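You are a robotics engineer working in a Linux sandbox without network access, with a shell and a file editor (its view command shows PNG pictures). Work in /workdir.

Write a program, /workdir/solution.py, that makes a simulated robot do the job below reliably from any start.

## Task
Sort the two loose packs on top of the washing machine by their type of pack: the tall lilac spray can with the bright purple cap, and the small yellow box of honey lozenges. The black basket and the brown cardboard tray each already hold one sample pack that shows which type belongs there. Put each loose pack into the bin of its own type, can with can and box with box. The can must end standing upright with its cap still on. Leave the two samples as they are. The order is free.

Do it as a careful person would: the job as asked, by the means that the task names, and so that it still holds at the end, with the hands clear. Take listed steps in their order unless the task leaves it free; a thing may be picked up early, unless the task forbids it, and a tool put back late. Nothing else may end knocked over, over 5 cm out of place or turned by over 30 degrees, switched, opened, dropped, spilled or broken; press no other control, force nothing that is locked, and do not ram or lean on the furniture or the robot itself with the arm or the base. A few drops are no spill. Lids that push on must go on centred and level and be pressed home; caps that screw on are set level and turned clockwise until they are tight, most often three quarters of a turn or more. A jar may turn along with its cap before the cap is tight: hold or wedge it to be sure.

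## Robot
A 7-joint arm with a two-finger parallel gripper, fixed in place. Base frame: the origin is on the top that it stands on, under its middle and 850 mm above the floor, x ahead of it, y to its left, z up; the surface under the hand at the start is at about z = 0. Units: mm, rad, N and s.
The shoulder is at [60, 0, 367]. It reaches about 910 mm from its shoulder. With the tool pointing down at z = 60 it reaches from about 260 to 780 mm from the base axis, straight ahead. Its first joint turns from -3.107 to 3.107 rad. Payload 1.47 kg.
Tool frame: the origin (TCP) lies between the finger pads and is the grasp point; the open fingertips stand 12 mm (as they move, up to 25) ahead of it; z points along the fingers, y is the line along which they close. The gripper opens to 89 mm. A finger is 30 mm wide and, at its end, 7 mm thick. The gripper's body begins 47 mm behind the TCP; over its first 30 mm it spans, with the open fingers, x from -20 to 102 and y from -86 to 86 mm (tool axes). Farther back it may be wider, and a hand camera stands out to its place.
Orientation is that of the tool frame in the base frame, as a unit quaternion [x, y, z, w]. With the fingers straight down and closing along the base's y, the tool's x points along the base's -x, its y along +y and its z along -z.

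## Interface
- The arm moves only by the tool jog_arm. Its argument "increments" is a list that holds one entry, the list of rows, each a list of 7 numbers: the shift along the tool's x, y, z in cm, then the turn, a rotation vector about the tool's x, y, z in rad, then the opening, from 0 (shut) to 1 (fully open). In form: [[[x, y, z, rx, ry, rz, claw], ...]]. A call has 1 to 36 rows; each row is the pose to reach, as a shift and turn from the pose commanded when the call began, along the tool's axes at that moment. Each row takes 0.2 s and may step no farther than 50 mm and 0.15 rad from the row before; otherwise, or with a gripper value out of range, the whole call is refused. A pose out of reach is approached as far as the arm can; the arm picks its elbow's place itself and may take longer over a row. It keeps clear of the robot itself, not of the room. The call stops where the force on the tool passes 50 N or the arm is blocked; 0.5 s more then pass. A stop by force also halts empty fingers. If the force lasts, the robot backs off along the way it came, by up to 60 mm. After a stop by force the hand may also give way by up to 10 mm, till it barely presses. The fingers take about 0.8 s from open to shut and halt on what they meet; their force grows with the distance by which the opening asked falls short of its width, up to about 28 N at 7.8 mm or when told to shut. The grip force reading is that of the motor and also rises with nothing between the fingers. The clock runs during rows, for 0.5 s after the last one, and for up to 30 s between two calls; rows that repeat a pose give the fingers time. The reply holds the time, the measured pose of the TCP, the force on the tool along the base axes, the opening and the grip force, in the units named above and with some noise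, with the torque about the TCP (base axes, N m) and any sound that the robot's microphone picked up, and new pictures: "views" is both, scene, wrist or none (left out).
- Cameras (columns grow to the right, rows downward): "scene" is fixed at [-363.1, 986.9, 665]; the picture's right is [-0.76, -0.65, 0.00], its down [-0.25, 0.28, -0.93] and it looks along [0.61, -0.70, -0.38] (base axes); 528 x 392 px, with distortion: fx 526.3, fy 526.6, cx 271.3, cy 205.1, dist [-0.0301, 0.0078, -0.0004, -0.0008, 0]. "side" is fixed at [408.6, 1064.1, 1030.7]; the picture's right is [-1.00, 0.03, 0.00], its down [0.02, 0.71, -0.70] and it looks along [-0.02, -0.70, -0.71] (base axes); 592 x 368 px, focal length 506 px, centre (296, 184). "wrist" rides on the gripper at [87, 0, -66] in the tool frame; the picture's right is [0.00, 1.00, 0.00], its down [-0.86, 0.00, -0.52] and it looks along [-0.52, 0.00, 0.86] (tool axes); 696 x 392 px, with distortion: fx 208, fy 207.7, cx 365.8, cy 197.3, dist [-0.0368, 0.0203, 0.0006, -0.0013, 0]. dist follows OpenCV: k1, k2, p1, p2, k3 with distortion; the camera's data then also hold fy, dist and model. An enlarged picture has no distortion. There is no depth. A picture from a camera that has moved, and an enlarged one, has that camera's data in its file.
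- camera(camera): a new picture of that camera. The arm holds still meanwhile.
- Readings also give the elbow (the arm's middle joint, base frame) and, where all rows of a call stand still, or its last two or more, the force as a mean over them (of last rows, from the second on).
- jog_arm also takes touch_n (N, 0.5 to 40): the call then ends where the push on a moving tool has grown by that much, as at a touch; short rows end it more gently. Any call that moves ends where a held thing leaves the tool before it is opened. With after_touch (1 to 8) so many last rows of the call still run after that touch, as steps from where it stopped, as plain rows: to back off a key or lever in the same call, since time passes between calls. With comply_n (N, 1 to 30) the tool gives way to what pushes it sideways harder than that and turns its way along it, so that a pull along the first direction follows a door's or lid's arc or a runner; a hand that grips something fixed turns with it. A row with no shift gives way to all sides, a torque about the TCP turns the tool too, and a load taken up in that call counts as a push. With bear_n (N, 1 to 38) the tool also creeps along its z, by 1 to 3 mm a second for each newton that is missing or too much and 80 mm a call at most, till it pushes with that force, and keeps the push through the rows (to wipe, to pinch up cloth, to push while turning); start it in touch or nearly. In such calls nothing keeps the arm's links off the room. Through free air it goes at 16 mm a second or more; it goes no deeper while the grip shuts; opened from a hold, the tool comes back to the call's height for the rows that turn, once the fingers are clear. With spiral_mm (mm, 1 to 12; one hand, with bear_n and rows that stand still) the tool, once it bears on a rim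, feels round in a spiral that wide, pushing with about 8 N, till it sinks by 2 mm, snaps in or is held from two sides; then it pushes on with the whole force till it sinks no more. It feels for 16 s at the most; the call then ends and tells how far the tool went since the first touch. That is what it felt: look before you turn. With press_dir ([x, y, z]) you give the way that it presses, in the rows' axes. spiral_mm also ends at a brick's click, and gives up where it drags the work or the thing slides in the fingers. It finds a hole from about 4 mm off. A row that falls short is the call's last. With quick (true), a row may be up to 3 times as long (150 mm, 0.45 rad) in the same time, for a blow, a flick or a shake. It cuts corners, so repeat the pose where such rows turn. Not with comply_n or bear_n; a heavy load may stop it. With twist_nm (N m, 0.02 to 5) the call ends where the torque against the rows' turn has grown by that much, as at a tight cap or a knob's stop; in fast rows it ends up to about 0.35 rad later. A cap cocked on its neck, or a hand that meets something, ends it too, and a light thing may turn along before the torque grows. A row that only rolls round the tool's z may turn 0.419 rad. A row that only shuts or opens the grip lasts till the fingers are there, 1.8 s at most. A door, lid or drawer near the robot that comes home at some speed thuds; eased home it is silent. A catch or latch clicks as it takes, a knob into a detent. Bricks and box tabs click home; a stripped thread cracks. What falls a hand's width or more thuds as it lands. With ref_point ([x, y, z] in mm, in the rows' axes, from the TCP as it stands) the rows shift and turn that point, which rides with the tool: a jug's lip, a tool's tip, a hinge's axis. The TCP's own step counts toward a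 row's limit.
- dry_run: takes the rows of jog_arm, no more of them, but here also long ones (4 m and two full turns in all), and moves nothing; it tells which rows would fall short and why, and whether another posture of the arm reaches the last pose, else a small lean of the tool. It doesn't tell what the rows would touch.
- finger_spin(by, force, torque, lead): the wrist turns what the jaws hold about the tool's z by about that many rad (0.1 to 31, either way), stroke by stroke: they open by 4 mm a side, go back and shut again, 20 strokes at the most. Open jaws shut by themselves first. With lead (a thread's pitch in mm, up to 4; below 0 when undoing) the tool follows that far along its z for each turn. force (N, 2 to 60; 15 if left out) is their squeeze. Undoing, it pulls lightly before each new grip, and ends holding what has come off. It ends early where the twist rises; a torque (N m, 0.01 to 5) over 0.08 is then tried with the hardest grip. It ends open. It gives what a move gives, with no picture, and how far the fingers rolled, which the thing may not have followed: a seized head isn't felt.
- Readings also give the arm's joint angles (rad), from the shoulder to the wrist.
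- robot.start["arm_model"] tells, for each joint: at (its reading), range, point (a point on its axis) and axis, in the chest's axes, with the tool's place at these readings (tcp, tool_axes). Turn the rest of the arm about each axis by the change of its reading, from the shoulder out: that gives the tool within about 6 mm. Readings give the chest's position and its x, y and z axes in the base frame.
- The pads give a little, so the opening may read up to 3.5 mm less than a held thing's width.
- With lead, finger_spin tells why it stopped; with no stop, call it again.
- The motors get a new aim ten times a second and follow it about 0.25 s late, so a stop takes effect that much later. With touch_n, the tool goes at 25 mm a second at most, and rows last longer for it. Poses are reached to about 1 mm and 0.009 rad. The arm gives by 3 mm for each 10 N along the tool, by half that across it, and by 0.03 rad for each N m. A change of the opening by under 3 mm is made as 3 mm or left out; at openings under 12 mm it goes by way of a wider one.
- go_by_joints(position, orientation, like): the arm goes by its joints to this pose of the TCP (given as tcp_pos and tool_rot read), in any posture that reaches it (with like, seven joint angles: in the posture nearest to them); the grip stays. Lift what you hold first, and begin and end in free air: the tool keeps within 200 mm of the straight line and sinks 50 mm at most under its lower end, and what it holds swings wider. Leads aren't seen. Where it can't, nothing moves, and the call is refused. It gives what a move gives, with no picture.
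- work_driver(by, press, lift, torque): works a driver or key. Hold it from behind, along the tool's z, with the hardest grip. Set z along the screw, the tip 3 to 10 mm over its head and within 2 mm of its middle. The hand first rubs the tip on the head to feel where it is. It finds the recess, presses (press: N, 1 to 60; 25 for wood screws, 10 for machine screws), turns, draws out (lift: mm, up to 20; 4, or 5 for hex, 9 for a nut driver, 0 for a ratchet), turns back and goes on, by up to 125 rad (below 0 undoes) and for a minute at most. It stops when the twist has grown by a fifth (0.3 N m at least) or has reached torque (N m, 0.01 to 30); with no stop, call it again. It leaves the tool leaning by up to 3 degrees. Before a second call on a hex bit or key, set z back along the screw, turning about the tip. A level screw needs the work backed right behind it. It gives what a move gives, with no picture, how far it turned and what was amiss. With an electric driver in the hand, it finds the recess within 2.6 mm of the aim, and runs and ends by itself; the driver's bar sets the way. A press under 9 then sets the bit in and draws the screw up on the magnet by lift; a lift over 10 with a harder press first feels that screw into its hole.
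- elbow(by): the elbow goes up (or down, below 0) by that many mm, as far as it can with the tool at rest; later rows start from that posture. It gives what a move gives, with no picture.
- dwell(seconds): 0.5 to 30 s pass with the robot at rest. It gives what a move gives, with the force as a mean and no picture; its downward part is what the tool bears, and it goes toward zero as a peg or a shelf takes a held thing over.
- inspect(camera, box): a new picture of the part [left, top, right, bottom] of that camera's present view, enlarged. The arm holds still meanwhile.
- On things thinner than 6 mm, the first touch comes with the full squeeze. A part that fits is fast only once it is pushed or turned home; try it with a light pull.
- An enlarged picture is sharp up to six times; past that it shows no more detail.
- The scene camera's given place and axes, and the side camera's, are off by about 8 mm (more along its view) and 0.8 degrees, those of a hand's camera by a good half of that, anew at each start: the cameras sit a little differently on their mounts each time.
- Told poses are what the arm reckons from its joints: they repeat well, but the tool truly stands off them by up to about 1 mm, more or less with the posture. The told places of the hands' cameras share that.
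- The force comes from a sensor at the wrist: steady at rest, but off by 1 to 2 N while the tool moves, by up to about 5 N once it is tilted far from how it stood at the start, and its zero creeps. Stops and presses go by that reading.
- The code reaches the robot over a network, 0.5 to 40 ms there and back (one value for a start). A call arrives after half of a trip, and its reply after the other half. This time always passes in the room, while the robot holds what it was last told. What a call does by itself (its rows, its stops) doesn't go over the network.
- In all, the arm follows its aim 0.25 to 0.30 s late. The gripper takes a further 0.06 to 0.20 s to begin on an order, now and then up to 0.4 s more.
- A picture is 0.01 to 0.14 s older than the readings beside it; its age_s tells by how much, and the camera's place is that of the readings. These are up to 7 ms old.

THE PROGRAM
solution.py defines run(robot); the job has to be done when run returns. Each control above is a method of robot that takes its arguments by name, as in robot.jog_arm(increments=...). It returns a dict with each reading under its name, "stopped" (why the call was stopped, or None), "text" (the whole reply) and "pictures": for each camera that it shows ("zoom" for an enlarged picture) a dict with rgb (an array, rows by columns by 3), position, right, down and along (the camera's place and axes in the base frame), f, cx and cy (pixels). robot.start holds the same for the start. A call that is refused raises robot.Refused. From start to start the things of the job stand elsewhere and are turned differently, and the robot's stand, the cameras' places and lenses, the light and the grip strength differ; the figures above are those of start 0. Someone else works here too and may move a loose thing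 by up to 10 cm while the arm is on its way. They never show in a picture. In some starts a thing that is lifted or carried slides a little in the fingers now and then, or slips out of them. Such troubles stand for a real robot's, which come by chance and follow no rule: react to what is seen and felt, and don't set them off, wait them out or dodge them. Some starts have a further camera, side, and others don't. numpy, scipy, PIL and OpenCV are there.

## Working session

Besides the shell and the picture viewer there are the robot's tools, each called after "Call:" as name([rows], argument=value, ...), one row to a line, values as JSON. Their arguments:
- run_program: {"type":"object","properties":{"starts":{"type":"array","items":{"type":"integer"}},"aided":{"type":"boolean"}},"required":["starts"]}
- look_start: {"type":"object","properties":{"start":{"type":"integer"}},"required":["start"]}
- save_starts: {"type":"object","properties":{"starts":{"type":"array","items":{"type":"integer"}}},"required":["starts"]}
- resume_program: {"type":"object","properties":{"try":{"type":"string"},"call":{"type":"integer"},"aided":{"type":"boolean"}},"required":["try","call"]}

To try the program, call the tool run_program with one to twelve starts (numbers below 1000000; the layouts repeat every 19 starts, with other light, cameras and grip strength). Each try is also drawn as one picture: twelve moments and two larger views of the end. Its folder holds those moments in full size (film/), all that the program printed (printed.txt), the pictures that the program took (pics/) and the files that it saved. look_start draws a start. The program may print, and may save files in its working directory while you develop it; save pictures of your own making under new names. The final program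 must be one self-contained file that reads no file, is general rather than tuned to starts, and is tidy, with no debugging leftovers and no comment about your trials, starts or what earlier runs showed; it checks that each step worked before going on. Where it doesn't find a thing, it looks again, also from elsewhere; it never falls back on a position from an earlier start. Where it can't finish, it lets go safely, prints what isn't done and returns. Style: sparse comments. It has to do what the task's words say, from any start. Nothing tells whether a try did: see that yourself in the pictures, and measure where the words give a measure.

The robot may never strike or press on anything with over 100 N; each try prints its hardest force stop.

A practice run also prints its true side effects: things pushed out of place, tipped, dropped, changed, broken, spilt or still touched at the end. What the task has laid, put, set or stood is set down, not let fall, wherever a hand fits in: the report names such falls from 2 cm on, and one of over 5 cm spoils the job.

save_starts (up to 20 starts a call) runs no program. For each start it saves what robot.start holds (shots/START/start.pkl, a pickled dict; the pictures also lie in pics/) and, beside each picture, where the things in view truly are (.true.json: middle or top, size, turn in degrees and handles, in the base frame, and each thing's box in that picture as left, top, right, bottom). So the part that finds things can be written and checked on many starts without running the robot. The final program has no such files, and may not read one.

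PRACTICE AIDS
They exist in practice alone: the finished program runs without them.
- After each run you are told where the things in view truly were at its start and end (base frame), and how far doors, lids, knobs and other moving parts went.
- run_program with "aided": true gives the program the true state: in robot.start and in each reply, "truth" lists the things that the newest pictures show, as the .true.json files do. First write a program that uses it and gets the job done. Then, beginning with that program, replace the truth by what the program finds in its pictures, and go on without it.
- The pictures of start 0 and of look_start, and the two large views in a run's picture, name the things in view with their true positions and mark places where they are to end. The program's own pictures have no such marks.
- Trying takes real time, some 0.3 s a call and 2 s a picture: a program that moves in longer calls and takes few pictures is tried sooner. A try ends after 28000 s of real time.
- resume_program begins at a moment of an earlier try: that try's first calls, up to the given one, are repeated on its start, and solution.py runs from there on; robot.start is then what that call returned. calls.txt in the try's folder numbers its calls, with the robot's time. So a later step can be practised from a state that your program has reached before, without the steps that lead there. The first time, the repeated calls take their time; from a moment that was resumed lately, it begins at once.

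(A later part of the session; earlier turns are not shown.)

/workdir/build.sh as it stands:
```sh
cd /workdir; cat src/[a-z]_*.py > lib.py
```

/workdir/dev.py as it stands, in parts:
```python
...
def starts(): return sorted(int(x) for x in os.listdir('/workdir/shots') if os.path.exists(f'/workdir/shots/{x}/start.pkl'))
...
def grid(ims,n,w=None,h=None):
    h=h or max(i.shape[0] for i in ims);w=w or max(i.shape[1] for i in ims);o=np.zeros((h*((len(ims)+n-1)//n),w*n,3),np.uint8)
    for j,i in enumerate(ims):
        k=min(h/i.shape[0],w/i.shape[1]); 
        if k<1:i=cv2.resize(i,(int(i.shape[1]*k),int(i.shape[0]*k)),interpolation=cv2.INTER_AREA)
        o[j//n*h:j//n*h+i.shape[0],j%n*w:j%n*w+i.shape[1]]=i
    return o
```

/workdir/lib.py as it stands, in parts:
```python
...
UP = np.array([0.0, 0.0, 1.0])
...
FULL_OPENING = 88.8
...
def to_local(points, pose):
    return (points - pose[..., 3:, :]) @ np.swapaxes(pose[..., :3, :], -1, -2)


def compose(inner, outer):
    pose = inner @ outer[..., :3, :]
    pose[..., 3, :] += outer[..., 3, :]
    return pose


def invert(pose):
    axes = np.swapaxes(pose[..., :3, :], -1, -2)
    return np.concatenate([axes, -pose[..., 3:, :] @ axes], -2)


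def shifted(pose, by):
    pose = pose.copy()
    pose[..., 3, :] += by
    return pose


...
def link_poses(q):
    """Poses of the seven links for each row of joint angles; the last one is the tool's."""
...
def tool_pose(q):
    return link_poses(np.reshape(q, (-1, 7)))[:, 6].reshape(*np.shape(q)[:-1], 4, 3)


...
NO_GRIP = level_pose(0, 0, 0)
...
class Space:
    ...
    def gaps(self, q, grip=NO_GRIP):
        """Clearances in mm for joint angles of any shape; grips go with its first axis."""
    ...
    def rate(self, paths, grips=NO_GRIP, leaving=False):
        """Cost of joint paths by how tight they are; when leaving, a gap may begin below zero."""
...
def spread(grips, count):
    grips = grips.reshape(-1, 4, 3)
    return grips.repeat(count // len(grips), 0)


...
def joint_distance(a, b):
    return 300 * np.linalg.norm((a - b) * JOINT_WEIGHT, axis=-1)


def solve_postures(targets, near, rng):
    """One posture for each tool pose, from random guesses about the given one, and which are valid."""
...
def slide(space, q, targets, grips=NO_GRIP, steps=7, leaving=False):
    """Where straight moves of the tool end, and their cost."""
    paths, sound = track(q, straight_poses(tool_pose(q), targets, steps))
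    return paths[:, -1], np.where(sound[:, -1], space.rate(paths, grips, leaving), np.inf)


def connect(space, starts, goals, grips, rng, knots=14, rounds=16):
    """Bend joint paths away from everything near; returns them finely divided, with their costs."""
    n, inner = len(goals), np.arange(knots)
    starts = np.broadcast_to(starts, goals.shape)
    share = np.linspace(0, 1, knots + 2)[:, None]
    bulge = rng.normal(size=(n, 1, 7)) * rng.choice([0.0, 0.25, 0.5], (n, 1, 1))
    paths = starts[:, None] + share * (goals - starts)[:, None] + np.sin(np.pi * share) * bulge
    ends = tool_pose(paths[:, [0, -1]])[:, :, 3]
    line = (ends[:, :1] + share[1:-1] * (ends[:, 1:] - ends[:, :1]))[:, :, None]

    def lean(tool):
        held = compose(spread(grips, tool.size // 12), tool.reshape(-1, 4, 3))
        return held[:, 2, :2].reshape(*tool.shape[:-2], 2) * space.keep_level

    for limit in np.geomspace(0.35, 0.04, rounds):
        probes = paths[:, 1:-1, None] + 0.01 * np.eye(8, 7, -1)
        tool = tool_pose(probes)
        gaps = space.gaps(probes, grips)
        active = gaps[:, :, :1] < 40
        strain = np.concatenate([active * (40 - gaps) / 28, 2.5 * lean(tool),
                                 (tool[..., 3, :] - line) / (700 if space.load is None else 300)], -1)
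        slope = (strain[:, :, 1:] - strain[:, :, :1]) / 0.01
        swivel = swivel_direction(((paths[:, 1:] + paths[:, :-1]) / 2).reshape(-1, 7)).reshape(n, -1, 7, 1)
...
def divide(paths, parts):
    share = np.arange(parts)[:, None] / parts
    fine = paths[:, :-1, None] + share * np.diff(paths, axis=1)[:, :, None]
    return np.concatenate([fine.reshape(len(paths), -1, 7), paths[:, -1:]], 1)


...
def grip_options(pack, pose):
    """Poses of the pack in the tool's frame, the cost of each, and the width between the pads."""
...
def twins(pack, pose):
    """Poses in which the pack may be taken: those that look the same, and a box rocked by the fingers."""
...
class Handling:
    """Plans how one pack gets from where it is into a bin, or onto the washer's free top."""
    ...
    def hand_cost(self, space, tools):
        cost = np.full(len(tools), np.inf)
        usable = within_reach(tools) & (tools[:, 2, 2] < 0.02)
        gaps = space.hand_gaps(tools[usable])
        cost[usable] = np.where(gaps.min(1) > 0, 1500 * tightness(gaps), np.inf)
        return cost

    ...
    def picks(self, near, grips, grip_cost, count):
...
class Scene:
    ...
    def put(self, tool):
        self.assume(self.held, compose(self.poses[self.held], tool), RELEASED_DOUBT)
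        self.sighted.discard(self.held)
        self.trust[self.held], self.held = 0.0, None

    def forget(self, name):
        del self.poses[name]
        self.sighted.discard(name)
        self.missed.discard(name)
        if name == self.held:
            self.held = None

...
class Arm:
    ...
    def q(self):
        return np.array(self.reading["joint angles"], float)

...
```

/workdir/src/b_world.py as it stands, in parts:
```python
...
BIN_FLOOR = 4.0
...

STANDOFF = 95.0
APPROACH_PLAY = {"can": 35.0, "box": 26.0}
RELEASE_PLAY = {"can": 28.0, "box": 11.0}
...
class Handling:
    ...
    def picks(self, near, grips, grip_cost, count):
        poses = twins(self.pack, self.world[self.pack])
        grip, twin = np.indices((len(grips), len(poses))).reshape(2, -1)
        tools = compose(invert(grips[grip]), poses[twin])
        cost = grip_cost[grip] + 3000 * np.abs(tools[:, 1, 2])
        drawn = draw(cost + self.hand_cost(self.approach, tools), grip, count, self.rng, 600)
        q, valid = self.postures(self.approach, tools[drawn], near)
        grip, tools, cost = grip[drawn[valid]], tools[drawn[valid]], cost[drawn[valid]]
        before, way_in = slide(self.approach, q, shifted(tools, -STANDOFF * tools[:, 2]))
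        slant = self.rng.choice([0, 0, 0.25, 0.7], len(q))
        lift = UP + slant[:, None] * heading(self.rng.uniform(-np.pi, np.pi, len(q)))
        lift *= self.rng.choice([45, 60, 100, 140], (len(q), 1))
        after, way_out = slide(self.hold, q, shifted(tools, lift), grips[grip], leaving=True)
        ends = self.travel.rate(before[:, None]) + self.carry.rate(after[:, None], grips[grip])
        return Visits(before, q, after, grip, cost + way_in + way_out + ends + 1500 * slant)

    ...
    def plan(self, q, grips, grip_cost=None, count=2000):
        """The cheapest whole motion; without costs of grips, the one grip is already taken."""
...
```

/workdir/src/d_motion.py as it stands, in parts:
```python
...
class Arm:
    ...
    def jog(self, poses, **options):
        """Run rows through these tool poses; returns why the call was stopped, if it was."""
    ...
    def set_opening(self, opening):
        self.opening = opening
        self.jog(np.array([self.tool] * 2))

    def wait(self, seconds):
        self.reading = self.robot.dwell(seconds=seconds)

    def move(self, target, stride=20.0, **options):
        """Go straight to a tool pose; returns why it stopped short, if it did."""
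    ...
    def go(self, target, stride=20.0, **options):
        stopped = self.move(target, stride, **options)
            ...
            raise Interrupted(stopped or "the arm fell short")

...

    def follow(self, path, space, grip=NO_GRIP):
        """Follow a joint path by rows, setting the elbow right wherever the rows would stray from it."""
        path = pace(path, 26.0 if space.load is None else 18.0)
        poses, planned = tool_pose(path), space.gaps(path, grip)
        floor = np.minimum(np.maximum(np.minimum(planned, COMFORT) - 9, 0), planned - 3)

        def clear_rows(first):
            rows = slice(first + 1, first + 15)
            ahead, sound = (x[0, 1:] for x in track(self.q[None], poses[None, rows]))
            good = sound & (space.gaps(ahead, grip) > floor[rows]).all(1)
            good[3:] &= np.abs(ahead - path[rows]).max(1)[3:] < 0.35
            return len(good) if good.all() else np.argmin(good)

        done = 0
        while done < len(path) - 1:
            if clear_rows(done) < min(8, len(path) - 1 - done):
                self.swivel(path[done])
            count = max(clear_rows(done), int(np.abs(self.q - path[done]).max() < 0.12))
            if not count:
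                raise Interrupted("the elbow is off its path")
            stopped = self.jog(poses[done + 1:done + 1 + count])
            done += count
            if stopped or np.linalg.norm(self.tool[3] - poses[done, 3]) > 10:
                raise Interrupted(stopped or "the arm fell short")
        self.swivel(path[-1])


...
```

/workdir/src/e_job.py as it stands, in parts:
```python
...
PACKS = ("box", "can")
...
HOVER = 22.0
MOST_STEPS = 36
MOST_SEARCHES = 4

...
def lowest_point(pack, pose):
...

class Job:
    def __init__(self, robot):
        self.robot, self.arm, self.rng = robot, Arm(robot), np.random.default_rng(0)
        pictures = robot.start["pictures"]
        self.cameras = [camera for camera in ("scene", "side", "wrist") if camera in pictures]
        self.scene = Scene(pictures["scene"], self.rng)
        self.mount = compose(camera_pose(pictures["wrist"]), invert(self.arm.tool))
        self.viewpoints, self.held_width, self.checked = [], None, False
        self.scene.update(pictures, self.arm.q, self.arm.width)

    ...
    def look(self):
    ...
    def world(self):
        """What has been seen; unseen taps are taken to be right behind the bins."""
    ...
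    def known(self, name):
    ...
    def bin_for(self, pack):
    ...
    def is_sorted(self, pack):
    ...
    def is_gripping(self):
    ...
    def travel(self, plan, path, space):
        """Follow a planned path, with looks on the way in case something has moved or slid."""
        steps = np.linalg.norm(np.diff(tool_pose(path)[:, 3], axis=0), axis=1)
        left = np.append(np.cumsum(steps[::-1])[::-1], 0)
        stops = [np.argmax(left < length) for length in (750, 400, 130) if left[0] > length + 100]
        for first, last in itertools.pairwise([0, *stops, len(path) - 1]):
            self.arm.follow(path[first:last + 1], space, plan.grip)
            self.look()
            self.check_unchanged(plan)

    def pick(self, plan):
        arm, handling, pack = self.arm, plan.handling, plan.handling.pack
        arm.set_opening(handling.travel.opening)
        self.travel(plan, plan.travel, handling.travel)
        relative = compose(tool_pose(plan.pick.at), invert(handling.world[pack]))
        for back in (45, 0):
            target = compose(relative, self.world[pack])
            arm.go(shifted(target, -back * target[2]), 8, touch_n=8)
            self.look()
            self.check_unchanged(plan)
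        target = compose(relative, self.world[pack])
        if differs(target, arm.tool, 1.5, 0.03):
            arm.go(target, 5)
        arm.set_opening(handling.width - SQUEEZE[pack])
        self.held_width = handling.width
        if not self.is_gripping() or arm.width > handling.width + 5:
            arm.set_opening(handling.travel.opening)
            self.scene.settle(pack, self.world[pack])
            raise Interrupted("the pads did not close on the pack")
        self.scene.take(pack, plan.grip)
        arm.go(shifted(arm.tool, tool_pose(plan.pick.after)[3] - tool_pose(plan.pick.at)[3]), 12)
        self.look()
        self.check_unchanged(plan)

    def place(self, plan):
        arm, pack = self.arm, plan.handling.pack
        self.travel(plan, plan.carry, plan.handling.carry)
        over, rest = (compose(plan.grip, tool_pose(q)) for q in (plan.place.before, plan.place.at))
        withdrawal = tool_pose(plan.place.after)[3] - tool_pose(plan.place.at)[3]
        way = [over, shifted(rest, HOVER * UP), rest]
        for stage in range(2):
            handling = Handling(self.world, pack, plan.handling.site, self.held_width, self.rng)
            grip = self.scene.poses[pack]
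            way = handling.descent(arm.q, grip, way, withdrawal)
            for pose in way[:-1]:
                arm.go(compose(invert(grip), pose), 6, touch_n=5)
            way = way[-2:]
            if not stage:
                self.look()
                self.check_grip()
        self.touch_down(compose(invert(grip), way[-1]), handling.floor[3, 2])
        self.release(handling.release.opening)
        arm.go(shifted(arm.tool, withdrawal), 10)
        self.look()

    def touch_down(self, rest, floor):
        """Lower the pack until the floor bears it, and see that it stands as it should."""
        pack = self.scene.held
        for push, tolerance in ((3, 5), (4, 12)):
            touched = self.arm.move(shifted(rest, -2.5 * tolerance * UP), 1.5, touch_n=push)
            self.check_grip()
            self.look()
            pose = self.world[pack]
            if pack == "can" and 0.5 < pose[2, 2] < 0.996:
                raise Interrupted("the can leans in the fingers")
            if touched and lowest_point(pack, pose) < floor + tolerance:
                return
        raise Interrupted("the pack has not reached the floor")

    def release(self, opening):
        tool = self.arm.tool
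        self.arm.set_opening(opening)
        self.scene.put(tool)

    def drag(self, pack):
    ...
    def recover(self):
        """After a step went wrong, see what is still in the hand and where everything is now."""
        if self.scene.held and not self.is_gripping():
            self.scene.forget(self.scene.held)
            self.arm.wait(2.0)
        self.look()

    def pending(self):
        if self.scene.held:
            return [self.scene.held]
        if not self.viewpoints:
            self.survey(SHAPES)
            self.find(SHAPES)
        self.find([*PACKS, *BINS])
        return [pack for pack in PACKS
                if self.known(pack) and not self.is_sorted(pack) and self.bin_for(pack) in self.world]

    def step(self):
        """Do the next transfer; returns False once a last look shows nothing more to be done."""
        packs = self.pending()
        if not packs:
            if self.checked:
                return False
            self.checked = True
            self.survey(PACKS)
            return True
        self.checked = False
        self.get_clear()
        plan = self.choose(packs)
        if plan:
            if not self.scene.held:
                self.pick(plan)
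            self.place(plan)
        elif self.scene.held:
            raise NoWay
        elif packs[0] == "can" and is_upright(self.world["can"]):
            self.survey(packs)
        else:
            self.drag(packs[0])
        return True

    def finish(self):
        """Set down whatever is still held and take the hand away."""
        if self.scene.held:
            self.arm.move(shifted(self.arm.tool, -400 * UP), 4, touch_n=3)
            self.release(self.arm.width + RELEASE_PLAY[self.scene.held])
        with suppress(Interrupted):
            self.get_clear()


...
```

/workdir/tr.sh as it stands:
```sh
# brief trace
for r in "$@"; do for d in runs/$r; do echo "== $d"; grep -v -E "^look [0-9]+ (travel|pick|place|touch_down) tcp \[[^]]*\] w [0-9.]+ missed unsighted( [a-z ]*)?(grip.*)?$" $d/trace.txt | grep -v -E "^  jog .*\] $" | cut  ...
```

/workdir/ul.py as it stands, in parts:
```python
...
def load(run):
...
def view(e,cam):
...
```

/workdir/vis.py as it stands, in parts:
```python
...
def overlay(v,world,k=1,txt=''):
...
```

View /workdir/m1.png

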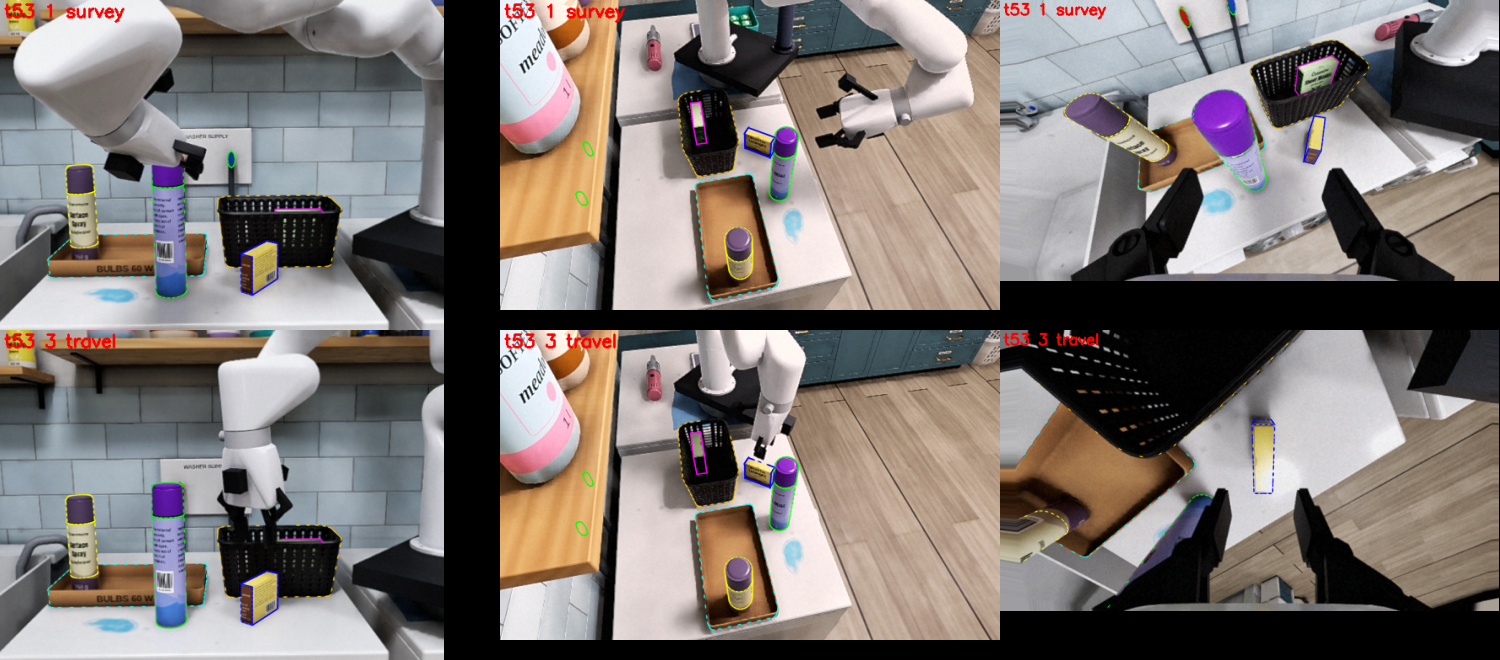

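```bash
cd /workdir; export OMP_NUM_THREADS=1 OPENBLAS_NUM_THREADS=1; python - <<'E'
def sub(p,*pairs):
    s=open(p).read()
    for a,b in pairs:
        assert s.count(a)==1,(p,a,s.count(a));s=s.replace(a,b)
    open(p,'w').write(s)
sub('src/d_motion.py',
("def follow(self, path, space, grip=NO_GRIP):","def follow(self, path, space, grip=NO_GRIP, **options):"),
("self.jog(poses[done + 1:done + 1 + count])","self.jog(poses[done + 1:done + 1 + count], **options)"))
sub('src/b_world.py',
("STANDOFF = 95.0\n","STANDOFFS = (95.0, 95.0, 95.0, 140.0)\nLIFTS = (45.0, 60.0, 100.0, 140.0)\n"),
("        before, way_in = slide(self.approach, q, shifted(tools, -STANDOFF * tools[:, 2]))\n",
 "        standoff = self.rng.choice(STANDOFFS, (len(q), 1))\n        before, way_in = slide(self.approach, q, shifted(tools, -standoff * tools[:, 2]))\n"),
("self.rng.choice([45, 60, 100, 140], (len(q), 1))","self.rng.choice(LIFTS, (len(q), 1))"))
sub('src/e_job.py',
("MOST_STEPS = 36\n","HARMLESS_FALL = 35.0\nMOST_STEPS = 45\nMOST_SETBACKS = 8\n"),
("        self.viewpoints, self.held_width, self.checked = [], None, False\n",
 "        self.viewpoints, self.checked = [], False\n        self.held_width, self.setbacks, self.fallen = None, 0, dict.fromkeys(PACKS, False)\n"),
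("""        for first, last in itertools.pairwise([0, *stops, len(path) - 1]):
            self.arm.follow(path[first:last + 1], space, plan.grip)
""","""        # The can is heavy enough for the wrist to feel it slip or touch something.
        guard = {"touch_n": 2.5} if self.scene.held == "can" else {}
        for first, last in itertools.pairwise([0, *stops, len(path) - 1]):
            self.arm.follow(path[first:last + 1], space, plan.grip, **guard)
"""),
("        self.held_width = handling.width\n","        self.held_width, self.setbacks = handling.width, 0\n"),
("""        self.release(handling.release.opening)
        arm.go(shifted(arm.tool, withdrawal), 10)
""","""        self.release()
        self.fallen[pack] = False
        arm.go(shifted(arm.tool, withdrawal), 10)
"""),
("""    def release(self, opening):
        tool = self.arm.tool
        self.arm.set_opening(opening)
        self.scene.put(tool)
""","""    def release(self):
        tool = self.arm.tool
        self.arm.set_opening(min(self.held_width + RELEASE_PLAY[self.scene.held], FULL_OPENING))
        self.scene.put(tool)

    def set_down_here(self):
        self.arm.move(shifted(self.arm.tool, -400 * UP), 2, touch_n=3)
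        self.release()
        self.look()
"""),
("""        if self.scene.held and not self.is_gripping():
            self.scene.forget(self.scene.held)
            self.arm.wait(2.0)
        self.look()
""","""        pack = self.scene.held
        if pack:
            self.setbacks += 1
            self.fallen[pack] = lowest_point(pack, compose(self.scene.poses[pack], self.arm.tool)) > HARMLESS_FALL
            self.arm.wait(2.0)
            if not self.is_gripping():
                self.scene.forget(pack)
        self.look()
        if self.scene.held and (is_grounded(pack, self.world[pack]) or self.setbacks > MOST_SETBACKS):
            self.set_down_here()
"""),
("""class Job:
""","""def is_grounded(pack, pose):
    return lowest_point(pack, pose) < BIN_FLOOR + 4 and (pack == "box" or pose[2, 2] > 0.992)


class Job:
"""),
("""    def pending(self):
""","""    def pending(self):
        \"\"\"The packs still to be handled; one that fell into its bin is taken up and set down again.\"\"\"
"""),
("""        return [pack for pack in PACKS
                if self.known(pack) and not self.is_sorted(pack) and self.bin_for(pack) in self.world]
""","""        return [pack for pack in PACKS if self.known(pack) and self.bin_for(pack) in self.world
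                and (self.fallen[pack] or not self.is_sorted(pack))]
"""),
("""        elif packs[0] == "can" and is_upright""","""        elif self.is_sorted(packs[0]):
            self.fallen[packs[0]] = False
        elif packs[0] == "can" and is_upright"""),
("""            self.arm.move(shifted(self.arm.tool, -400 * UP), 4, touch_n=3)
            self.release(self.arm.width + RELEASE_PLAY[self.scene.held])
""","""            self.set_down_here()
"""))
E
grep -n STANDOFF *.py | grep -v -E "^(lib|solution)" | head; cat mc.py; W=150 bash tr.sh 014_start49 | sed -n 10,60p
```

```text
from tw import *
import sys,time,pickle,traceback,types
np.set_printoptions(suppress=True,precision=2,linewidth=170)
def case(k,pack):
    rng=np.random.default_rng(k);s=[x for x in range(19) if x!=2][k%18];w=true_world(s);b='tray' if pack=='can' else 'basket';B=load_balls(pack)
    if pack=='can':w['box']=compose(level_pose(-50,0,.8,39),w['basket'])
    sol=obstacles(w,-2,[pack],hollow=False)+[PLATE[:7]+(0,100)+PLATE[9:]]
    def ok(p):
        l=to_local(p[3:],w['taps'])[0];return solid_gaps(to_world(B[:,:3],p)[None],B[:,3],sol).min()>0 and abs(l[0])<285 and -565<l[1]
    while 1:
        c=w[pack][3]+rng.uniform(0,.8)*(w[b][3]-w[pack][3])+rng.normal(size=3)*(80 if pack=='can' else 45);p=compose(stances(pack)[1],level_pose(c[0],c[1],rng.uniform(-4,4)))
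        if ok(p):break
    if pack=='can' and rng.random()<.5:
        d=p[1]*rng.choice([-3,3])
        for i in range(50):
            if ok(shifted(p,d)):p=shifted(p,d)
    w[pack]=p;return s,w,b
def job(s,w,rng):
    j=Job.__new__(Job);j.rng=rng;j.scene=Scene({'position':[0,0,0]},rng);j.scene.poses=w;j.arm=types.SimpleNamespace(q=np.array(dev.load(s)['joint angles']));return j
if __name__=='__main__':
  pack=sys.argv[1]
  for k in map(int,sys.argv[2:]):
    s,w,b=case(k,pack);rng=np.random.default_rng(0);j=job(s,w,rng);o='';t=time.time()
    for _ in range(2):
        T=way_out(w,None,j.arm.q,89,rng)
        if T is not None:j.arm.q=track(j.arm.q[None],straight_poses(tool_pose(j.arm.q),T,10)[None])[0][0,-1]
    try:j.arm.q=way_to_view(obstacles(w,10,hollow=False),j.arm.q,89,np.array([[0,1,0],[-.855,0,-.519],[-.519,0,.855],[87,0,-66]]),np.array([w[pack][3]]),np.ones(1)*3000,[],rng)[0][-1]
    except NoWay:o+=' noview'
    where=compose(w[pack],invert(w['taps']))[3,:2].round()
    for step in range(5):
        p=j.choose([pack])
        if p is None:
            try:path,sp,sh=way_to_drag(w,pack,j.arm.q,rng)
            except NoWay:o+=' FAIL';break
            T=tool_pose(path[-1]);o+=' drag%s tilt%.0f'%(compose(level_pose(sh[0],sh[1],0),invert(w['taps']*[[1],[1],[1],[0]]))[3,:2].round(),np.degrees(np.arccos(-T[2,2])));w[pack]=shifted(w[pack],sh);j.arm.q=slide(sp,path[-1:],shifted(T,sh)[None])[0][0];continue
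        w[pack]=compose(p.grip,tool_pose(p.place.at));j.arm.q=p.place.after;o+=' %s%d %.0f(%.0f %.0f)'%(p.handling.site,np.argmax(np.abs(w[pack][:3,2])),p.cost,p.pick.cost,p.place.cost)
        if p.handling.site==b:break
    print(k,'s',s,where,o,'%.0fs'%(time.time()-t),flush=True)
plan box basket 7s cost 1670 (0 996)
!! injected drop ['place', 'travel', 'follow']
look 9 recover tcp [217. 196. 209.] w 19.9 +box missed unsighted 
plan box basket 11s cost 5083 (2052 2345)
  jog t 204.5 [404.1 176.9  73.7] aim [404.1 176.3  60.8] w 23.6 7.2 f [0.5, 0.0, 0.1] stopped in row 17: the force on the tool changed by as much 
plan can tray 7s cost 986 (414 119)
look 22 pick tcp [314. 379. 214.] w 54.7 can13 missed unsighted grip [-51.5  -0.6  21.8] [ 0.93  0.03 -0.37]
!! the pack has slid in the fingers ['pick', 'check_unchanged']
look 23 recover tcp [314. 379. 214.] w 54.7 missed unsighted grip [-51.5  -0.9  21.9] [ 0.93  0.03 -0.36]
plan can tray 6s cost 264 (0 123)
!! injected drop ['place', 'travel', 'follow']
look 24 recover tcp [401. 369. 260.] w 45.2 +can missed unsighted 
plan can tray 32s None
plan can washer 26s None
look 25 drag tcp [418. 454. 134.] w 0.0 missed unsighted 
  jog t 308.7 [416.9 454.1  81.7] aim [417.6 453.7  73.5] w 0.0 18.4 f [-0.2, 0.1, 0.1] stopped in row 29: the force on the tool changed by as much 
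look 26 drag tcp [310. 404. 129.] w 0.0 missed unsighted 
plan can tray 23s None
plan can washer 24s None
look 27 drag tcp [326. 409. 131.] w 0.0 missed unsighted 
  jog t 360.6 [324.9 409.3  79.9] aim [326.  408.5  70.7] w 0.0 18.8 f [0.1, 0.5, -0.3] stopped in row 29: the force on the tool changed by as much 
  jog t 365.2 [279.2 391.3 109.2] aim [287.  390.3 129.3] w 0.0 18.7 f [0.2, 0.2, -0.2] stopped in row 6: the arm was blocked (upper arm on somethin
!! stopped in row 6: the arm was blocked (upper arm on something outside); the commanded pose is now the measured one ['drag', 'go']
look 28 recover tcp [279. 391. 109.] w 0.0 missed unsighted 
plan can tray 23s None
plan can washer 23s None
look 29 drag tcp [280. 390. 132.] w 0.0 missed unsighted 
  jog t 409.3 [279.7 390.   82.1] aim [280.  389.9  72.2] w 0.0 18.5 f [-0.5, 0.1, 0.3] stopped in row 28: the force on the tool changed by as much 
look 30 drag tcp [322. 411. 130.] w 0.0 missed unsighted 
plan can tray 21s None
plan can washer 22s None
look 31 drag tcp [324. 415. 130.] w 0.0 missed unsighted 
  jog t 461.9 [324.  416.1  80.9] aim [323.7 414.9  70.3] w 0.0 18.3 f [-0.2, -0.4, 0.6] stopped in row 29: the force on the tool changed by as much 
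look 32 drag tcp [278. 392. 128.] w 0.0 can7 missed unsighted 
plan can tray 21s None
plan can washer 23s None
look 33 drag tcp [277. 386. 130.] w 0.0 missed unsighted 
  jog t 512.1 [276.9 386.8  81. ] aim [277.  385.5  70.4] w 0.0 18.7 f [0.0, -0.2, 0.3] stopped in row 28: the force on the tool changed by as much 
look 34 drag tcp [313. 405. 129.] w 0.0 missed unsighted 
plan can tray 20s None
plan can washer 22s None
look 35 drag tcp [308. 411. 132.] w 0.0 missed unsighted 
  jog t 560.9 [308.  410.4  81.9] aim [307.9 410.5  72. ] w 0.0 18.5 f [0.0, 0.2, 0.4] stopped in row 28: the force on the tool changed by as much 
look 36 drag tcp [346. 430. 129.] w 0.0 missed unsighted 
plan can tray 21s cost 6222 (998 299)
  jog t 641.1 [383.6 450.  115.8] aim [383.2 450.2 130.8] w 44.8 0.0 f [-0.5, -0.3, -0.5] stopped in row 8: the held thing left the tool; the commande
!! stopped in row 8: the held thing left the tool; the commanded pose is now the measured one ['pick', 'go']
look 43 recover tcp [384. 450. 116.] w 44.8 +can missed unsighted 
plan can tray 8s cost 2661 (1889 173)
  jog t 703.3 [523.9 325.5 140. ] aim [523.2 325.1 124.1] w 53.6 23.4 f [-0.4, -0.2, -3.6] stopped in row 15: the force on the tool changed by as much
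look 52 survey tcp [477. 464. 369.] w 81.5 missed unsighted 
```

```bash
cd /workdir; export OMP_NUM_THREADS=1 OPENBLAS_NUM_THREADS=1; python - <<'E'
p='src/e_job.py';s=open(p).read()
a="""            self.arm.wait(2.0)
            if not self.is_gripping():
                self.scene.forget(pack)
"""
assert a in s
s=s.replace(a,"""            if not self.is_gripping():
                self.scene.forget(pack)
                self.arm.wait(2.0)
""");open(p,'w').write(s)
E
bash build.sh; cat > d9.py <<'E'
from ul import *
np.set_printoptions(suppress=True,precision=2,linewidth=170)
L=load(sys.argv[1]);pack=sys.argv[2]
for i in map(int,sys.argv[3:]):
    e=L[i];w=e['world'];rng=np.random.default_rng(0)
    print(i,'pose',w[pack][3].round(),w[pack][2].round(2),'in taps',compose(w[pack],invert(w['taps']))[2:].round(2).tolist())
    grips,costs,width=grip_options(pack,w[pack]);H=Handling(w,pack,'tray' if pack=='can' else 'basket',width,rng)
    poses=twins(pack,w[pack]);grip,twin=np.indices((len(grips),len(poses))).reshape(2,-1);tools=compose(invert(grips[grip]),poses[twin])
    hc=H.hand_cost(H.approach,tools);print(' hand ok',np.isfinite(hc).sum(),np.bincount(grip[np.isfinite(hc)]))
    ok=np.flatnonzero(np.isfinite(hc));d=rng.choice(ok,3000);q,v=solve_postures(tools[d],e['q'],rng);print(' ik',v.sum())
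    G=H.approach.gaps(q[v]);print(' free',(G.min(1)>0).sum(),'blocking',{int(k):int(n) for k,n in enumerate((G<0).sum(0)) if n})
    try:
        P=H.picks(e['q'],grips,costs,2000);print(' picks',np.isfinite(P.cost).sum(),np.sort(P.cost)[:3].round())
    except NoWay:print(' no picks')
print([n for n in w if n not in('taps',pack)])
ims=[overlay(view(L[int(i)],'scene'),L[int(i)]['world'],1,i) for i in sys.argv[3:]]
cv2.imwrite('m1.png',dev.grid(ims,3,500,370))
E
python d9.py 014_start49 can 24 28 36
```

```text
24 pose [419. 453.  27.] [0.91 0.42 0.  ] in taps [[-0.94, 0.34, 0.01], [-95.58, -482.99, 27.37]]
 hand ok 154 [9 9 8 8 7 7 5 5 0 0 9 9 7 7 9 9 9 9 7 7 7 7]
 ik 1271
 free 1253 blocking {27: 18}
 picks 626 [710. 724. 729.]
28 pose [278. 388.  26.] [0.89 0.46 0.01] in taps [[-0.95, 0.3, 0.01], [50.06, -536.47, 26.1]]
 hand ok 174 [9 9 9 9 7 7 7 7 7 7 9 9 7 7 9 9 9 9 7 7 7 7]
 ik 1345
 free 1188 blocking {8: 69, 27: 88}
 picks 503 [613. 664. 665.]
36 pose [345. 430.  26.] [0.89 0.46 0.01] in taps [[-0.95, 0.3, 0.01], [-27.26, -519.04, 26.3]]
 hand ok 170 [9 9 9 9 7 7 7 7 7 7 9 9 7 7 9 9 7 7 7 7 7 7]
 ik 1225
 free 1187 blocking {8: 2, 27: 36}
 picks 510 [639. 644. 654.]
['basket', 'tray', 'box', 'sample can', 'sample box']
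```

View /workdir/m1.png

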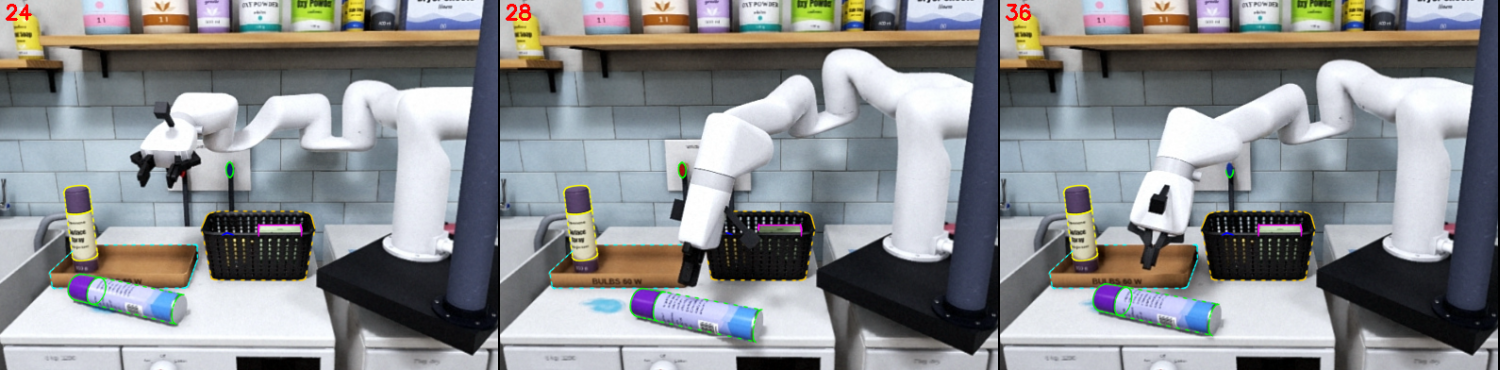

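```bash
cd /workdir; export OMP_NUM_THREADS=1 OPENBLAS_NUM_THREADS=1; cat > d10.py <<'E'
from ul import *
import lib,traceback,time
np.set_printoptions(suppress=True,precision=2,linewidth=170)
L=load(sys.argv[1]);pack=sys.argv[2]
_c=lib.connect
def c(space,starts,goals,grips,rng,**k):
    p,cost=_c(space,starts,goals,grips,rng,**k);G=space.gaps(p,grips)
    print('   connect',np.isfinite(cost).sum(),'/',len(cost),'jd',np.round(joint_distance(p[:,0],p[:,-1]))[:6],'worst',[(int(np.argmin(g.min(0))),int(g.min())) for g in G[:8]]);return p,cost
lib.connect=c
for i in map(int,sys.argv[3:]):
    e=L[i];w=e['world'];rng=np.random.default_rng(0);print(i,e['q'])
    grips,costs,width=grip_options(pack,w[pack])
    for site in('tray' if pack=='can' else 'basket','washer'):
      H=Handling(w,pack,site,width,rng)
      for k in range(2):
        t=time.time()
        try:p=H.plan(e['q'],grips,costs);print(' ',site,'cost',p.cost,time.time()-t)
        except NoWay:print(' ',site,[f.name for f in traceback.extract_tb(sys.exc_info()[2])],time.time()-t)
E
python d10.py 014_start49 can 24 28
```

```text
24 [ 2.4  -1.61 -1.61  1.99 -0.51  1.05 -1.38]
   connect 16 / 16 jd [489. 444. 394. 445. 613. 518.] worst [(40, 26), (0, 20), (26, 21), (39, 37), (26, 29), (26, 22), (16, 30), (26, 34)]
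   connect 1 / 16 jd [1064. 1064. 1135. 1352. 1135. 1114.] worst [(9, -57), (9, -94), (9, 3), (9, -87), (9, -61), (9, -60), (9, -83), (9, -46)]
  tray cost 5497.913333592995 2.488452196121216
   connect 13 / 16 jd [442. 502. 592. 462. 502. 433.] worst [(26, 22), (40, 24), (39, 35), (26, 31), (40, 24), (40, 26), (43, -42), (40, 34)]
   connect 0 / 16 jd [1055. 1076. 1101. 1055. 1076. 1232.] worst [(9, -58), (9, -101), (9, -104), (9, -56), (9, -56), (9, -45), (9, -101), (9, -107)]
  tray ['<module>', 'plan', 'shortlist'] 2.5278866291046143
   connect 16 / 16 jd [574. 431. 685. 597. 564. 572.] worst [(26, 21), (26, 21), (51, 43), (8, 12), (26, 32), (8, 12), (51, 40), (26, 21)]
   connect 0 / 16 jd [1050. 1156. 1123. 1123. 1057. 1158.] worst [(9, -41), (9, -62), (9, -100), (9, -100), (9, -58), (9, -53), (9, -92), (9, -96)]
  washer ['<module>', 'plan', 'shortlist'] 2.644094705581665
   connect 13 / 16 jd [516. 521. 580. 541. 521. 520.] worst [(26, 22), (26, 23), (38, 33), (39, -14), (26, 23), (26, 22), (8, 30), (8, 16)]
   connect 0 / 16 jd [1088. 1090. 1135. 1321. 1189. 1100.] worst [(9, -58), (9, -47), (9, -66), (9, -107), (9, -82), (9, -78), (9, -63), (9, -41)]
  washer ['<module>', 'plan', 'shortlist'] 2.6906485557556152
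28 [ 2.61 -1.34 -1.82  2.42 -1.68  0.83 -1.81]
   connect 14 / 16 jd [594. 653. 656. 518. 477. 564.] worst [(39, 34), (27, -82), (40, 5), (26, 28), (40, 36), (40, 17), (40, 35), (40, 34)]
   connect 0 / 16 jd [1129. 1129. 1129. 1013. 1207. 1129.] worst [(9, -51), (9, -54), (9, -50), (9, -40), (9, -44), (9, -52), (9, -42), (9, -47)]
  tray ['<module>', 'plan', 'shortlist'] 2.4173147678375244
   connect 15 / 16 jd [491. 570. 462. 508. 594. 536.] worst [(26, 23), (39, 3), (40, 34), (40, 34), (39, -5), (26, 24), (26, 23), (39, 22)]
   connect 0 / 16 jd [ 986.  986. 1249. 1249. 1249. 1118.] worst [(9, -46), (9, -40), (9, -59), (9, -50), (9, -50), (9, -39), (9, -46), (9, -46)]
  tray ['<module>', 'plan', 'shortlist'] 2.3993754386901855
   connect 16 / 16 jd [483. 434. 799. 480. 475. 558.] worst [(26, 21), (26, 27), (39, 35), (26, 19), (26, 27), (51, 42), (26, 37), (51, 41)]
   connect 0 / 16 jd [1013. 1107.  980.  984. 1107. 1172.] worst [(9, -35), (9, -41), (9, -41), (9, -40), (9, -41), (9, -46), (9, -40), (9, -46)]
  washer ['<module>', 'plan', 'shortlist'] 2.5796163082122803
   connect 15 / 16 jd [392. 476. 382. 659. 477. 539.] worst [(26, 22), (26, 28), (26, 22), (26, 28), (26, 28), (38, 24), (26, 22), (38, 24)]
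   connect 0 / 16 jd [1179. 1179. 1185. 1179. 1185. 1048.] worst [(9, -44), (9, -48), (9, -45), (9, -48), (9, -38), (9, -44), (9, -42), (9, -58)]
  washer ['<module>', 'plan', 'shortlist'] 2.428147554397583
```

```bash
cd /workdir; export OMP_NUM_THREADS=1 OPENBLAS_NUM_THREADS=1; cp lib.py lib_before.txt; python - <<'E'
p='src/a_arm.py';s=open(p).read()
a=s[s.index("    bulge = rng.normal(size=(n, 1, 7))"):s.index("    for limit in np.geomspace(0.35")]
b='''    ends = tool_pose(np.stack([starts, goals], 1))[:, :, 3]
    line = (ends[:, :1] + share[1:-1] * (ends[:, 1:] - ends[:, :1]))[:, :, None]

    def lean(tool):
        held = compose(spread(grips, tool.size // 12), tool.reshape(-1, 4, 3))
        return held[:, 2, :2].reshape(*tool.shape[:-2], 2) * space.keep_level

    bulges = rng.normal(size=(n, guesses, 1, 7)) * np.linspace(0, 1.1, guesses)[:, None, None]
    arcs = (starts[:, None] + share * (goals - starts)[:, None])[:, None] + np.sin(np.pi * share) * bulges
    overlap = np.maximum(-space.gaps(arcs[:, :, 1::2], grips), 0).sum((2, 3))
    overlap += 100 * np.linalg.norm(lean(tool_pose(arcs[:, :, 1::2])), axis=-1).sum(2)
    detour = joint_distance(bulges[:, :, 0], 0) * rng.uniform(0.05, 0.6, (n, 1))
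    paths = arcs[range(n), np.argmin(overlap + detour, 1)]

'''
s=s.replace(a,b).replace("knots=14, rounds=16):","knots=14, guesses=150, rounds=16):")
open(p,'w').write(s)
E
bash build.sh; python d10.py 014_start49 can 24 28 | cut -c1-200; cat ptest.py tw.py
```

```text
24 [ 2.4  -1.61 -1.61  1.99 -0.51  1.05 -1.38]
   connect 16 / 16 jd [489. 444. 394. 445. 613. 518.] worst [(40, 26), (0, 20), (26, 21), (40, 37), (26, 29), (26, 22), (16, 30), (26, 34)]
   connect 0 / 16 jd [1064. 1064. 1135. 1352. 1135. 1114.] worst [(9, -56), (9, -56), (9, -63), (9, -87), (9, -63), (9, -59), (9, -58), (9, -97)]
  tray ['<module>', 'plan', 'shortlist'] 4.341850519180298
   connect 16 / 16 jd [456. 603. 560. 457. 436. 629.] worst [(40, 26), (39, 34), (26, 31), (40, 26), (40, 32), (39, 35), (39, 35), (40, 28)]
   connect 0 / 16 jd [1061. 1057. 1056. 1084. 1293. 1057.] worst [(9, -59), (9, -41), (9, -57), (9, -56), (9, -106), (9, -54), (9, -66), (9, -57)]
  tray ['<module>', 'plan', 'shortlist'] 4.221011638641357
   connect 16 / 16 jd [474. 523. 523. 523. 504. 552.] worst [(38, 25), (26, 37), (38, 25), (26, 37), (26, 18), (38, 35), (40, 26), (40, 26)]
   connect 0 / 16 jd [1069. 1028. 1028. 1055. 1196. 1267.] worst [(9, -67), (9, -58), (9, -57), (9, -57), (9, -59), (9, -103), (9, -72), (9, -77)]
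  washer ['<module>', 'plan', 'shortlist'] 4.256243467330933
   connect 16 / 16 jd [484. 519. 443. 460. 561. 437.] worst [(26, 29), (26, 29), (26, 19), (26, 19), (26, 29), (26, 31), (8, 30), (38, 38)]
   connect 0 / 16 jd [1140. 1140. 1140. 1122. 1140. 1122.] worst [(9, -63), (9, -61), (9, -64), (9, -61), (9, -59), (9, -61), (9, -65), (9, -60)]
  washer ['<module>', 'plan', 'shortlist'] 4.235994100570679
28 [ 2.61 -1.34 -1.82  2.42 -1.68  0.83 -1.81]
   connect 16 / 16 jd [594. 653. 656. 518. 477. 564.] worst [(40, 35), (39, 33), (40, 5), (26, 28), (40, 36), (26, 19), (40, 35), (40, 33)]
   connect 0 / 16 jd [1129. 1129. 1129. 1013. 1207. 1129.] worst [(9, -47), (9, -47), (9, -47), (9, -41), (9, -44), (9, -52), (9, -43), (9, -46)]
  tray ['<module>', 'plan', 'shortlist'] 4.030837535858154
   connect 16 / 16 jd [515. 446. 503. 590. 505. 449.] worst [(16, 26), (26, 23), (40, 33), (16, 26), (26, 15), (26, 20), (40, 32), (39, 24)]
   connect 0 / 16 jd [1042. 1127. 1291. 1013. 1013. 1127.] worst [(9, -46), (9, -39), (9, -56), (9, -41), (9, -41), (9, -52), (9, -56), (9, -42)]
  tray ['<module>', 'plan', 'shortlist'] 4.156243085861206
   connect 15 / 16 jd [590. 561. 508. 599. 515. 674.] worst [(26, 30), (16, 38), (38, 22), (16, 38), (38, 22), (8, 17), (39, 38), (38, 22)]
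   connect 0 / 16 jd [ 926. 1018. 1018. 1018. 1025. 1091.] worst [(9, -41), (9, -43), (9, -43), (9, -41), (9, -44), (9, -43), (9, -50), (9, -43)]
  washer ['<module>', 'plan', 'shortlist'] 4.472399950027466
   connect 16 / 16 jd [602. 720. 575. 736. 560. 540.] worst [(51, 43), (13, 38), (38, 24), (38, 28), (38, 28), (38, 41), (26, 15), (38, 22)]
   connect 1 / 16 jd [1049. 1049.  967. 1049. 1390. 1014.] worst [(9, -43), (9, -46), (9, 0), (9, -43), (9, -51), (9, -44), (9, -42), (9, -42)]
  washer cost 6874.90186455732 4.079216957092285
from tw import *
import time,sys
np.set_printoptions(suppress=True,precision=2,linewidth=170)
def report(s,pack,b,w,H,p,t):
    T=tool_pose(p.place.at);rest=compose(p.grip,T);loc=compose(rest,invert(w[b]));G=tool_pose(p.pick.at)
    sw=[np.abs((swivel_direction(x[:-1])*np.diff(x,axis=0)).sum(1)).sum() for x in(p.travel,p.carry)]
    print(s,pack,'t%.1f cost %.0f (%.0f %.0f)'%(t,p.cost,p.pick.cost,p.place.cost),'gaps tr %.0f pk %.0f ca %.0f pl %.0f'%(H.travel.gaps(p.travel[8:]).min(),H.approach.gaps(p.pick.at).min(),H.carry.gaps(p.carry,p.grip).min(),H.release.gaps(p.place.at).min()),'len %.0f %.0f sw %.1f %.1f'%(*[joint_distance(x[1:],x[:-1]).sum() for x in(p.travel,p.carry)],*sw),'rest',loc[3].round(),'yaw %.0f'%np.degrees(np.arctan2(loc[0,1],loc[0,0])),'pitch %.0f z %.0f'%(np.degrees(np.arctan2(-T[2,2],T[0,2])),G[3,2]))
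    if os.environ.get('V'):
        from pdiag_names import names
        for nm,sp,a,b in(('in',H.approach,p.pick.at,p.pick.before),('lift',H.hold,p.pick.at,p.pick.after),('low',H.hold,p.place.at,p.place.before),('out',H.release,p.place.at,p.place.after)):
            g=sp.gaps(track(a[None],straight_poses(tool_pose(a),tool_pose(b),20)[None])[0],p.grip)[0].min(0);n=names(sp,w);print('     ',nm,[(n[i],int(g[i])) for i in np.argsort(g)[:4] if g[i]<18],end='')
        print(' roll %.2f'%G[1,2])
    return rest
if __name__=='__main__':
 for s in map(int,sys.argv[2:]):
    w=true_world(s);q=np.array(dev.load(s)['joint angles']);rng=np.random.default_rng(0);N=int(sys.argv[1])
    for pack,b in(('box','basket'),('can','tray'))[:int(os.environ.get('K',2))]:
        t=time.time();G,c,wd=grip_options(pack,w[pack]);H=Handling(w,pack,b,wd,rng)
        try:p=H.plan(q,G,c,N)
        except NoWay:
            import traceback;print(s,pack,'FAIL',[f.name+str(f.lineno) for f in traceback.extract_tb(sys.exc_info()[2])]);continue
        w[pack]=report(s,pack,b,w,H,p,time.time()-t);q=p.place.after
from lib import *
import dev,os
from summ2 import truth
def true_world(s):
    T={}
    for k in range(s%19,200,19):
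        if os.path.exists(f'/workdir/shots/{k}/start.pkl'): T.update(truth(k))
    T.update(truth(s))
    P=lambda t,z=None:level_pose(*t.get('centre',t.get('top'))[:2],np.radians(t['yaw']),t.get('centre',[0,0,0])[2] if z is None else z)
    w={'can':P(T['air freshener can'],122.5),'box':P(T['lozenge box']),'basket':P(T['toiletry basket'],0),'tray':P(T['bulb tray'],0)}
    w['sample can']=P(T['disinfectant can'],103.5) if 'disinfectant can' in T else compose(level_pose(-100,0,0,103.5),w['tray'])
    w['sample box']=compose(level_pose(50,25,0,48),w['basket'])
    n=w['basket'][1]
    if 'washer cold valve' in T: v=np.array(T['washer cold valve']['centre'])*[1,1,0]-70*w['basket'][0]
    else:
        u=w['basket'][0];v=n*454+u*(w['basket'][3]@u-160);print('guess taps',s)
    w['taps']=shifted(level_pose(0,0,np.radians(T['toiletry basket']['yaw'])),v)
    return w
```

```bash
cd /workdir; export OMP_NUM_THREADS=1 OPENBLAS_NUM_THREADS=1; cp src.bak2/a_arm.py src/a_arm.py; bash build.sh; cat > d11.py <<'E'
from ul import *
import lib,time
from scipy.sparse.csgraph import dijkstra
np.set_printoptions(suppress=True,precision=2,linewidth=170)
L=load('014_start49');pack='can';_c=lib.connect;S=[]
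def c(space,starts,goals,grips,rng,**k):
    if space.load is None:S.append((space,starts,goals))
    return _c(space,starts,goals,grips,rng,**k)
lib.connect=c
def roadmap(space,start,goals,rng,count=900,near=10):
    nodes=start+rng.uniform(0,1,(count,1))*(goals[rng.integers(len(goals),size=count)]-start)
    nodes+=rng.normal(size=(count,7))*rng.uniform(.2,.9,(count,1))
    nodes=np.vstack([start,goals,nodes[space.gaps(nodes).min(1)>10]]);n=len(nodes)
    i=np.arange(n).repeat(near);j=np.argsort(joint_distance(nodes[:,None],nodes),1)[:,1:near+1].ravel()
    graph=np.full((n,n),np.inf);graph[i,j]=space.rate(divide(np.stack([nodes[i],nodes[j]],1),6),leaving=True)+1
    cost,prev=dijkstra(graph,directed=False,indices=0,return_predecessors=True)
    return nodes,cost,prev
for i in(24,28):
    e=L[i];w=e['world'];rng=np.random.default_rng(0);grips,costs,width=grip_options(pack,w[pack]);H=Handling(w,pack,'tray',width,rng)
    print('shoulder',to_local(np.array([[60,0,367.]]),w['taps']))
    for k in range(2):
        with suppress(NoWay):H.plan(e['q'],grips,costs)
        sp,a,b=S[-1];t=time.time();N,cost,prev=roadmap(sp,a,b,rng);print(i,len(N),cost[1:17].round(),time.time()-t)
        k=1+np.argmin(cost[1:17])
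        while k>=0:print('    ',N[k],to_local(link_poses(N[k][None])[0,[3,6],3],w['taps']).round().ravel());k=prev[k]
E
python d11.py
```

```text
shoulder [[ 480.68 -413.66  364.32]]
24 256 [inf inf inf inf inf inf inf inf inf inf inf inf inf inf inf inf] 0.632725715637207
     [ 1.25  0.78 -0.47  1.59  0.44  0.91  0.18] [ 257. -501.  540. -122. -473.  128.]
24 245 [inf inf inf inf inf inf inf inf inf inf inf inf inf inf inf inf] 0.507216215133667
     [ 1.53  0.97 -0.89  1.55  0.84  1.07 -0.03] [ 264. -562.  504. -122. -473.  128.]
shoulder [[ 480.57 -414.34  364.09]]
28 253 [inf inf inf inf inf inf inf inf inf inf inf inf inf inf inf inf] 0.6267590522766113
     [0.97 0.39 0.03 2.17 0.   0.61 0.52] [ 326. -446.  617.   10. -524.  127.]
28 260 [inf inf inf inf inf inf inf inf inf inf inf inf inf inf inf inf] 0.5825893878936768
     [ 1.22  0.36 -0.19  2.22  0.15  0.59  0.43] [ 340. -469.  621.   24. -528.  126.]
```

```bash
cd /workdir; export OMP_NUM_THREADS=1 OPENBLAS_NUM_THREADS=1; python - <<'E'
s=open('d11.py').read()
a=s[s.index('def roadmap'):s.index('for i in(24')]
b='''def roadmap(space,start,goals,rng,count=2500,near=8):
    anchors=goals[rng.integers(len(goals),size=count)]
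    nodes=start+rng.uniform(-.3,1.1,(count,1)).clip(0,1)*(anchors-start)
    nodes+=rng.normal(size=(count,7))*rng.uniform(.1,1,(count,1))*(1,.6,1,.5,.4,.4,.2)
    nodes=np.vstack([start,goals,nodes[space.gaps(nodes).min(1)>10]]);n=len(nodes)
    i=np.arange(n).repeat(near);j=np.argsort(joint_distance(nodes[:,None],nodes),1)[:,1:near+1].ravel()
    graph=np.full((n,n),np.inf);graph[i,j]=space.rate(divide(np.stack([nodes[i],nodes[j]],1),4),leaving=True)+1
    cost,prev=dijkstra(graph,directed=False,indices=0,return_predecessors=True)
    print('reached',np.isfinite(cost).sum(),nodes[np.isfinite(cost)].min(0),nodes[np.isfinite(cost)].max(0))
    return nodes,cost,prev
'''
open('d11.py','w').write(s.replace(a,b))
E
python d11.py
```

```text
shoulder [[ 480.68 -413.66  364.32]]
reached 160 [-0.88 -1.8  -2.07  1.6  -0.84  0.37 -1.55] [ 2.83  0.3  -1.22  2.69  0.37  1.57  0.31]
24 814 [inf inf inf inf inf inf inf inf inf inf inf inf inf inf inf inf] 1.1752500534057617
     [ 1.25  0.78 -0.47  1.59  0.44  0.91  0.18] [ 257. -501.  540. -122. -473.  128.]
reached 153 [ 1.7  -1.78 -1.99  1.54 -0.91  0.58 -1.62] [ 2.83 -1.39 -1.24  2.67  0.27  1.57 -0.89]
24 749 [inf inf inf inf inf inf inf inf inf inf inf inf inf inf inf inf] 1.1166763305664062
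     [ 1.29  0.72 -0.54  1.57  0.43  1.    0.18] [ 270. -502.  555. -123. -473.  172.]
shoulder [[ 480.57 -414.34  364.09]]
reached 61 [ 0.52 -1.78 -1.96  1.74 -2.04  0.42 -2.27] [ 2.83 -0.5  -1.06  2.83 -0.91  1.64 -0.6 ]
28 752 [inf inf inf inf inf inf inf inf inf inf inf inf inf inf inf inf] 1.053551197052002
     [0.97 0.39 0.03 2.17 0.   0.61 0.52] [ 326. -446.  617.   10. -524.  127.]
reached 54 [ 1.18 -1.8  -2.14  1.63 -2.14  0.28 -2.35] [ 2.83 -1.34 -0.94  2.87 -1.14  1.36 -0.73]
28 680 [inf inf inf inf inf inf inf inf inf inf inf inf inf inf inf inf] 0.9545676708221436
     [ 1.09  0.36 -0.07  2.22  0.07  0.59  0.49] [ 337. -457.  621.   24. -528.  126.]
```

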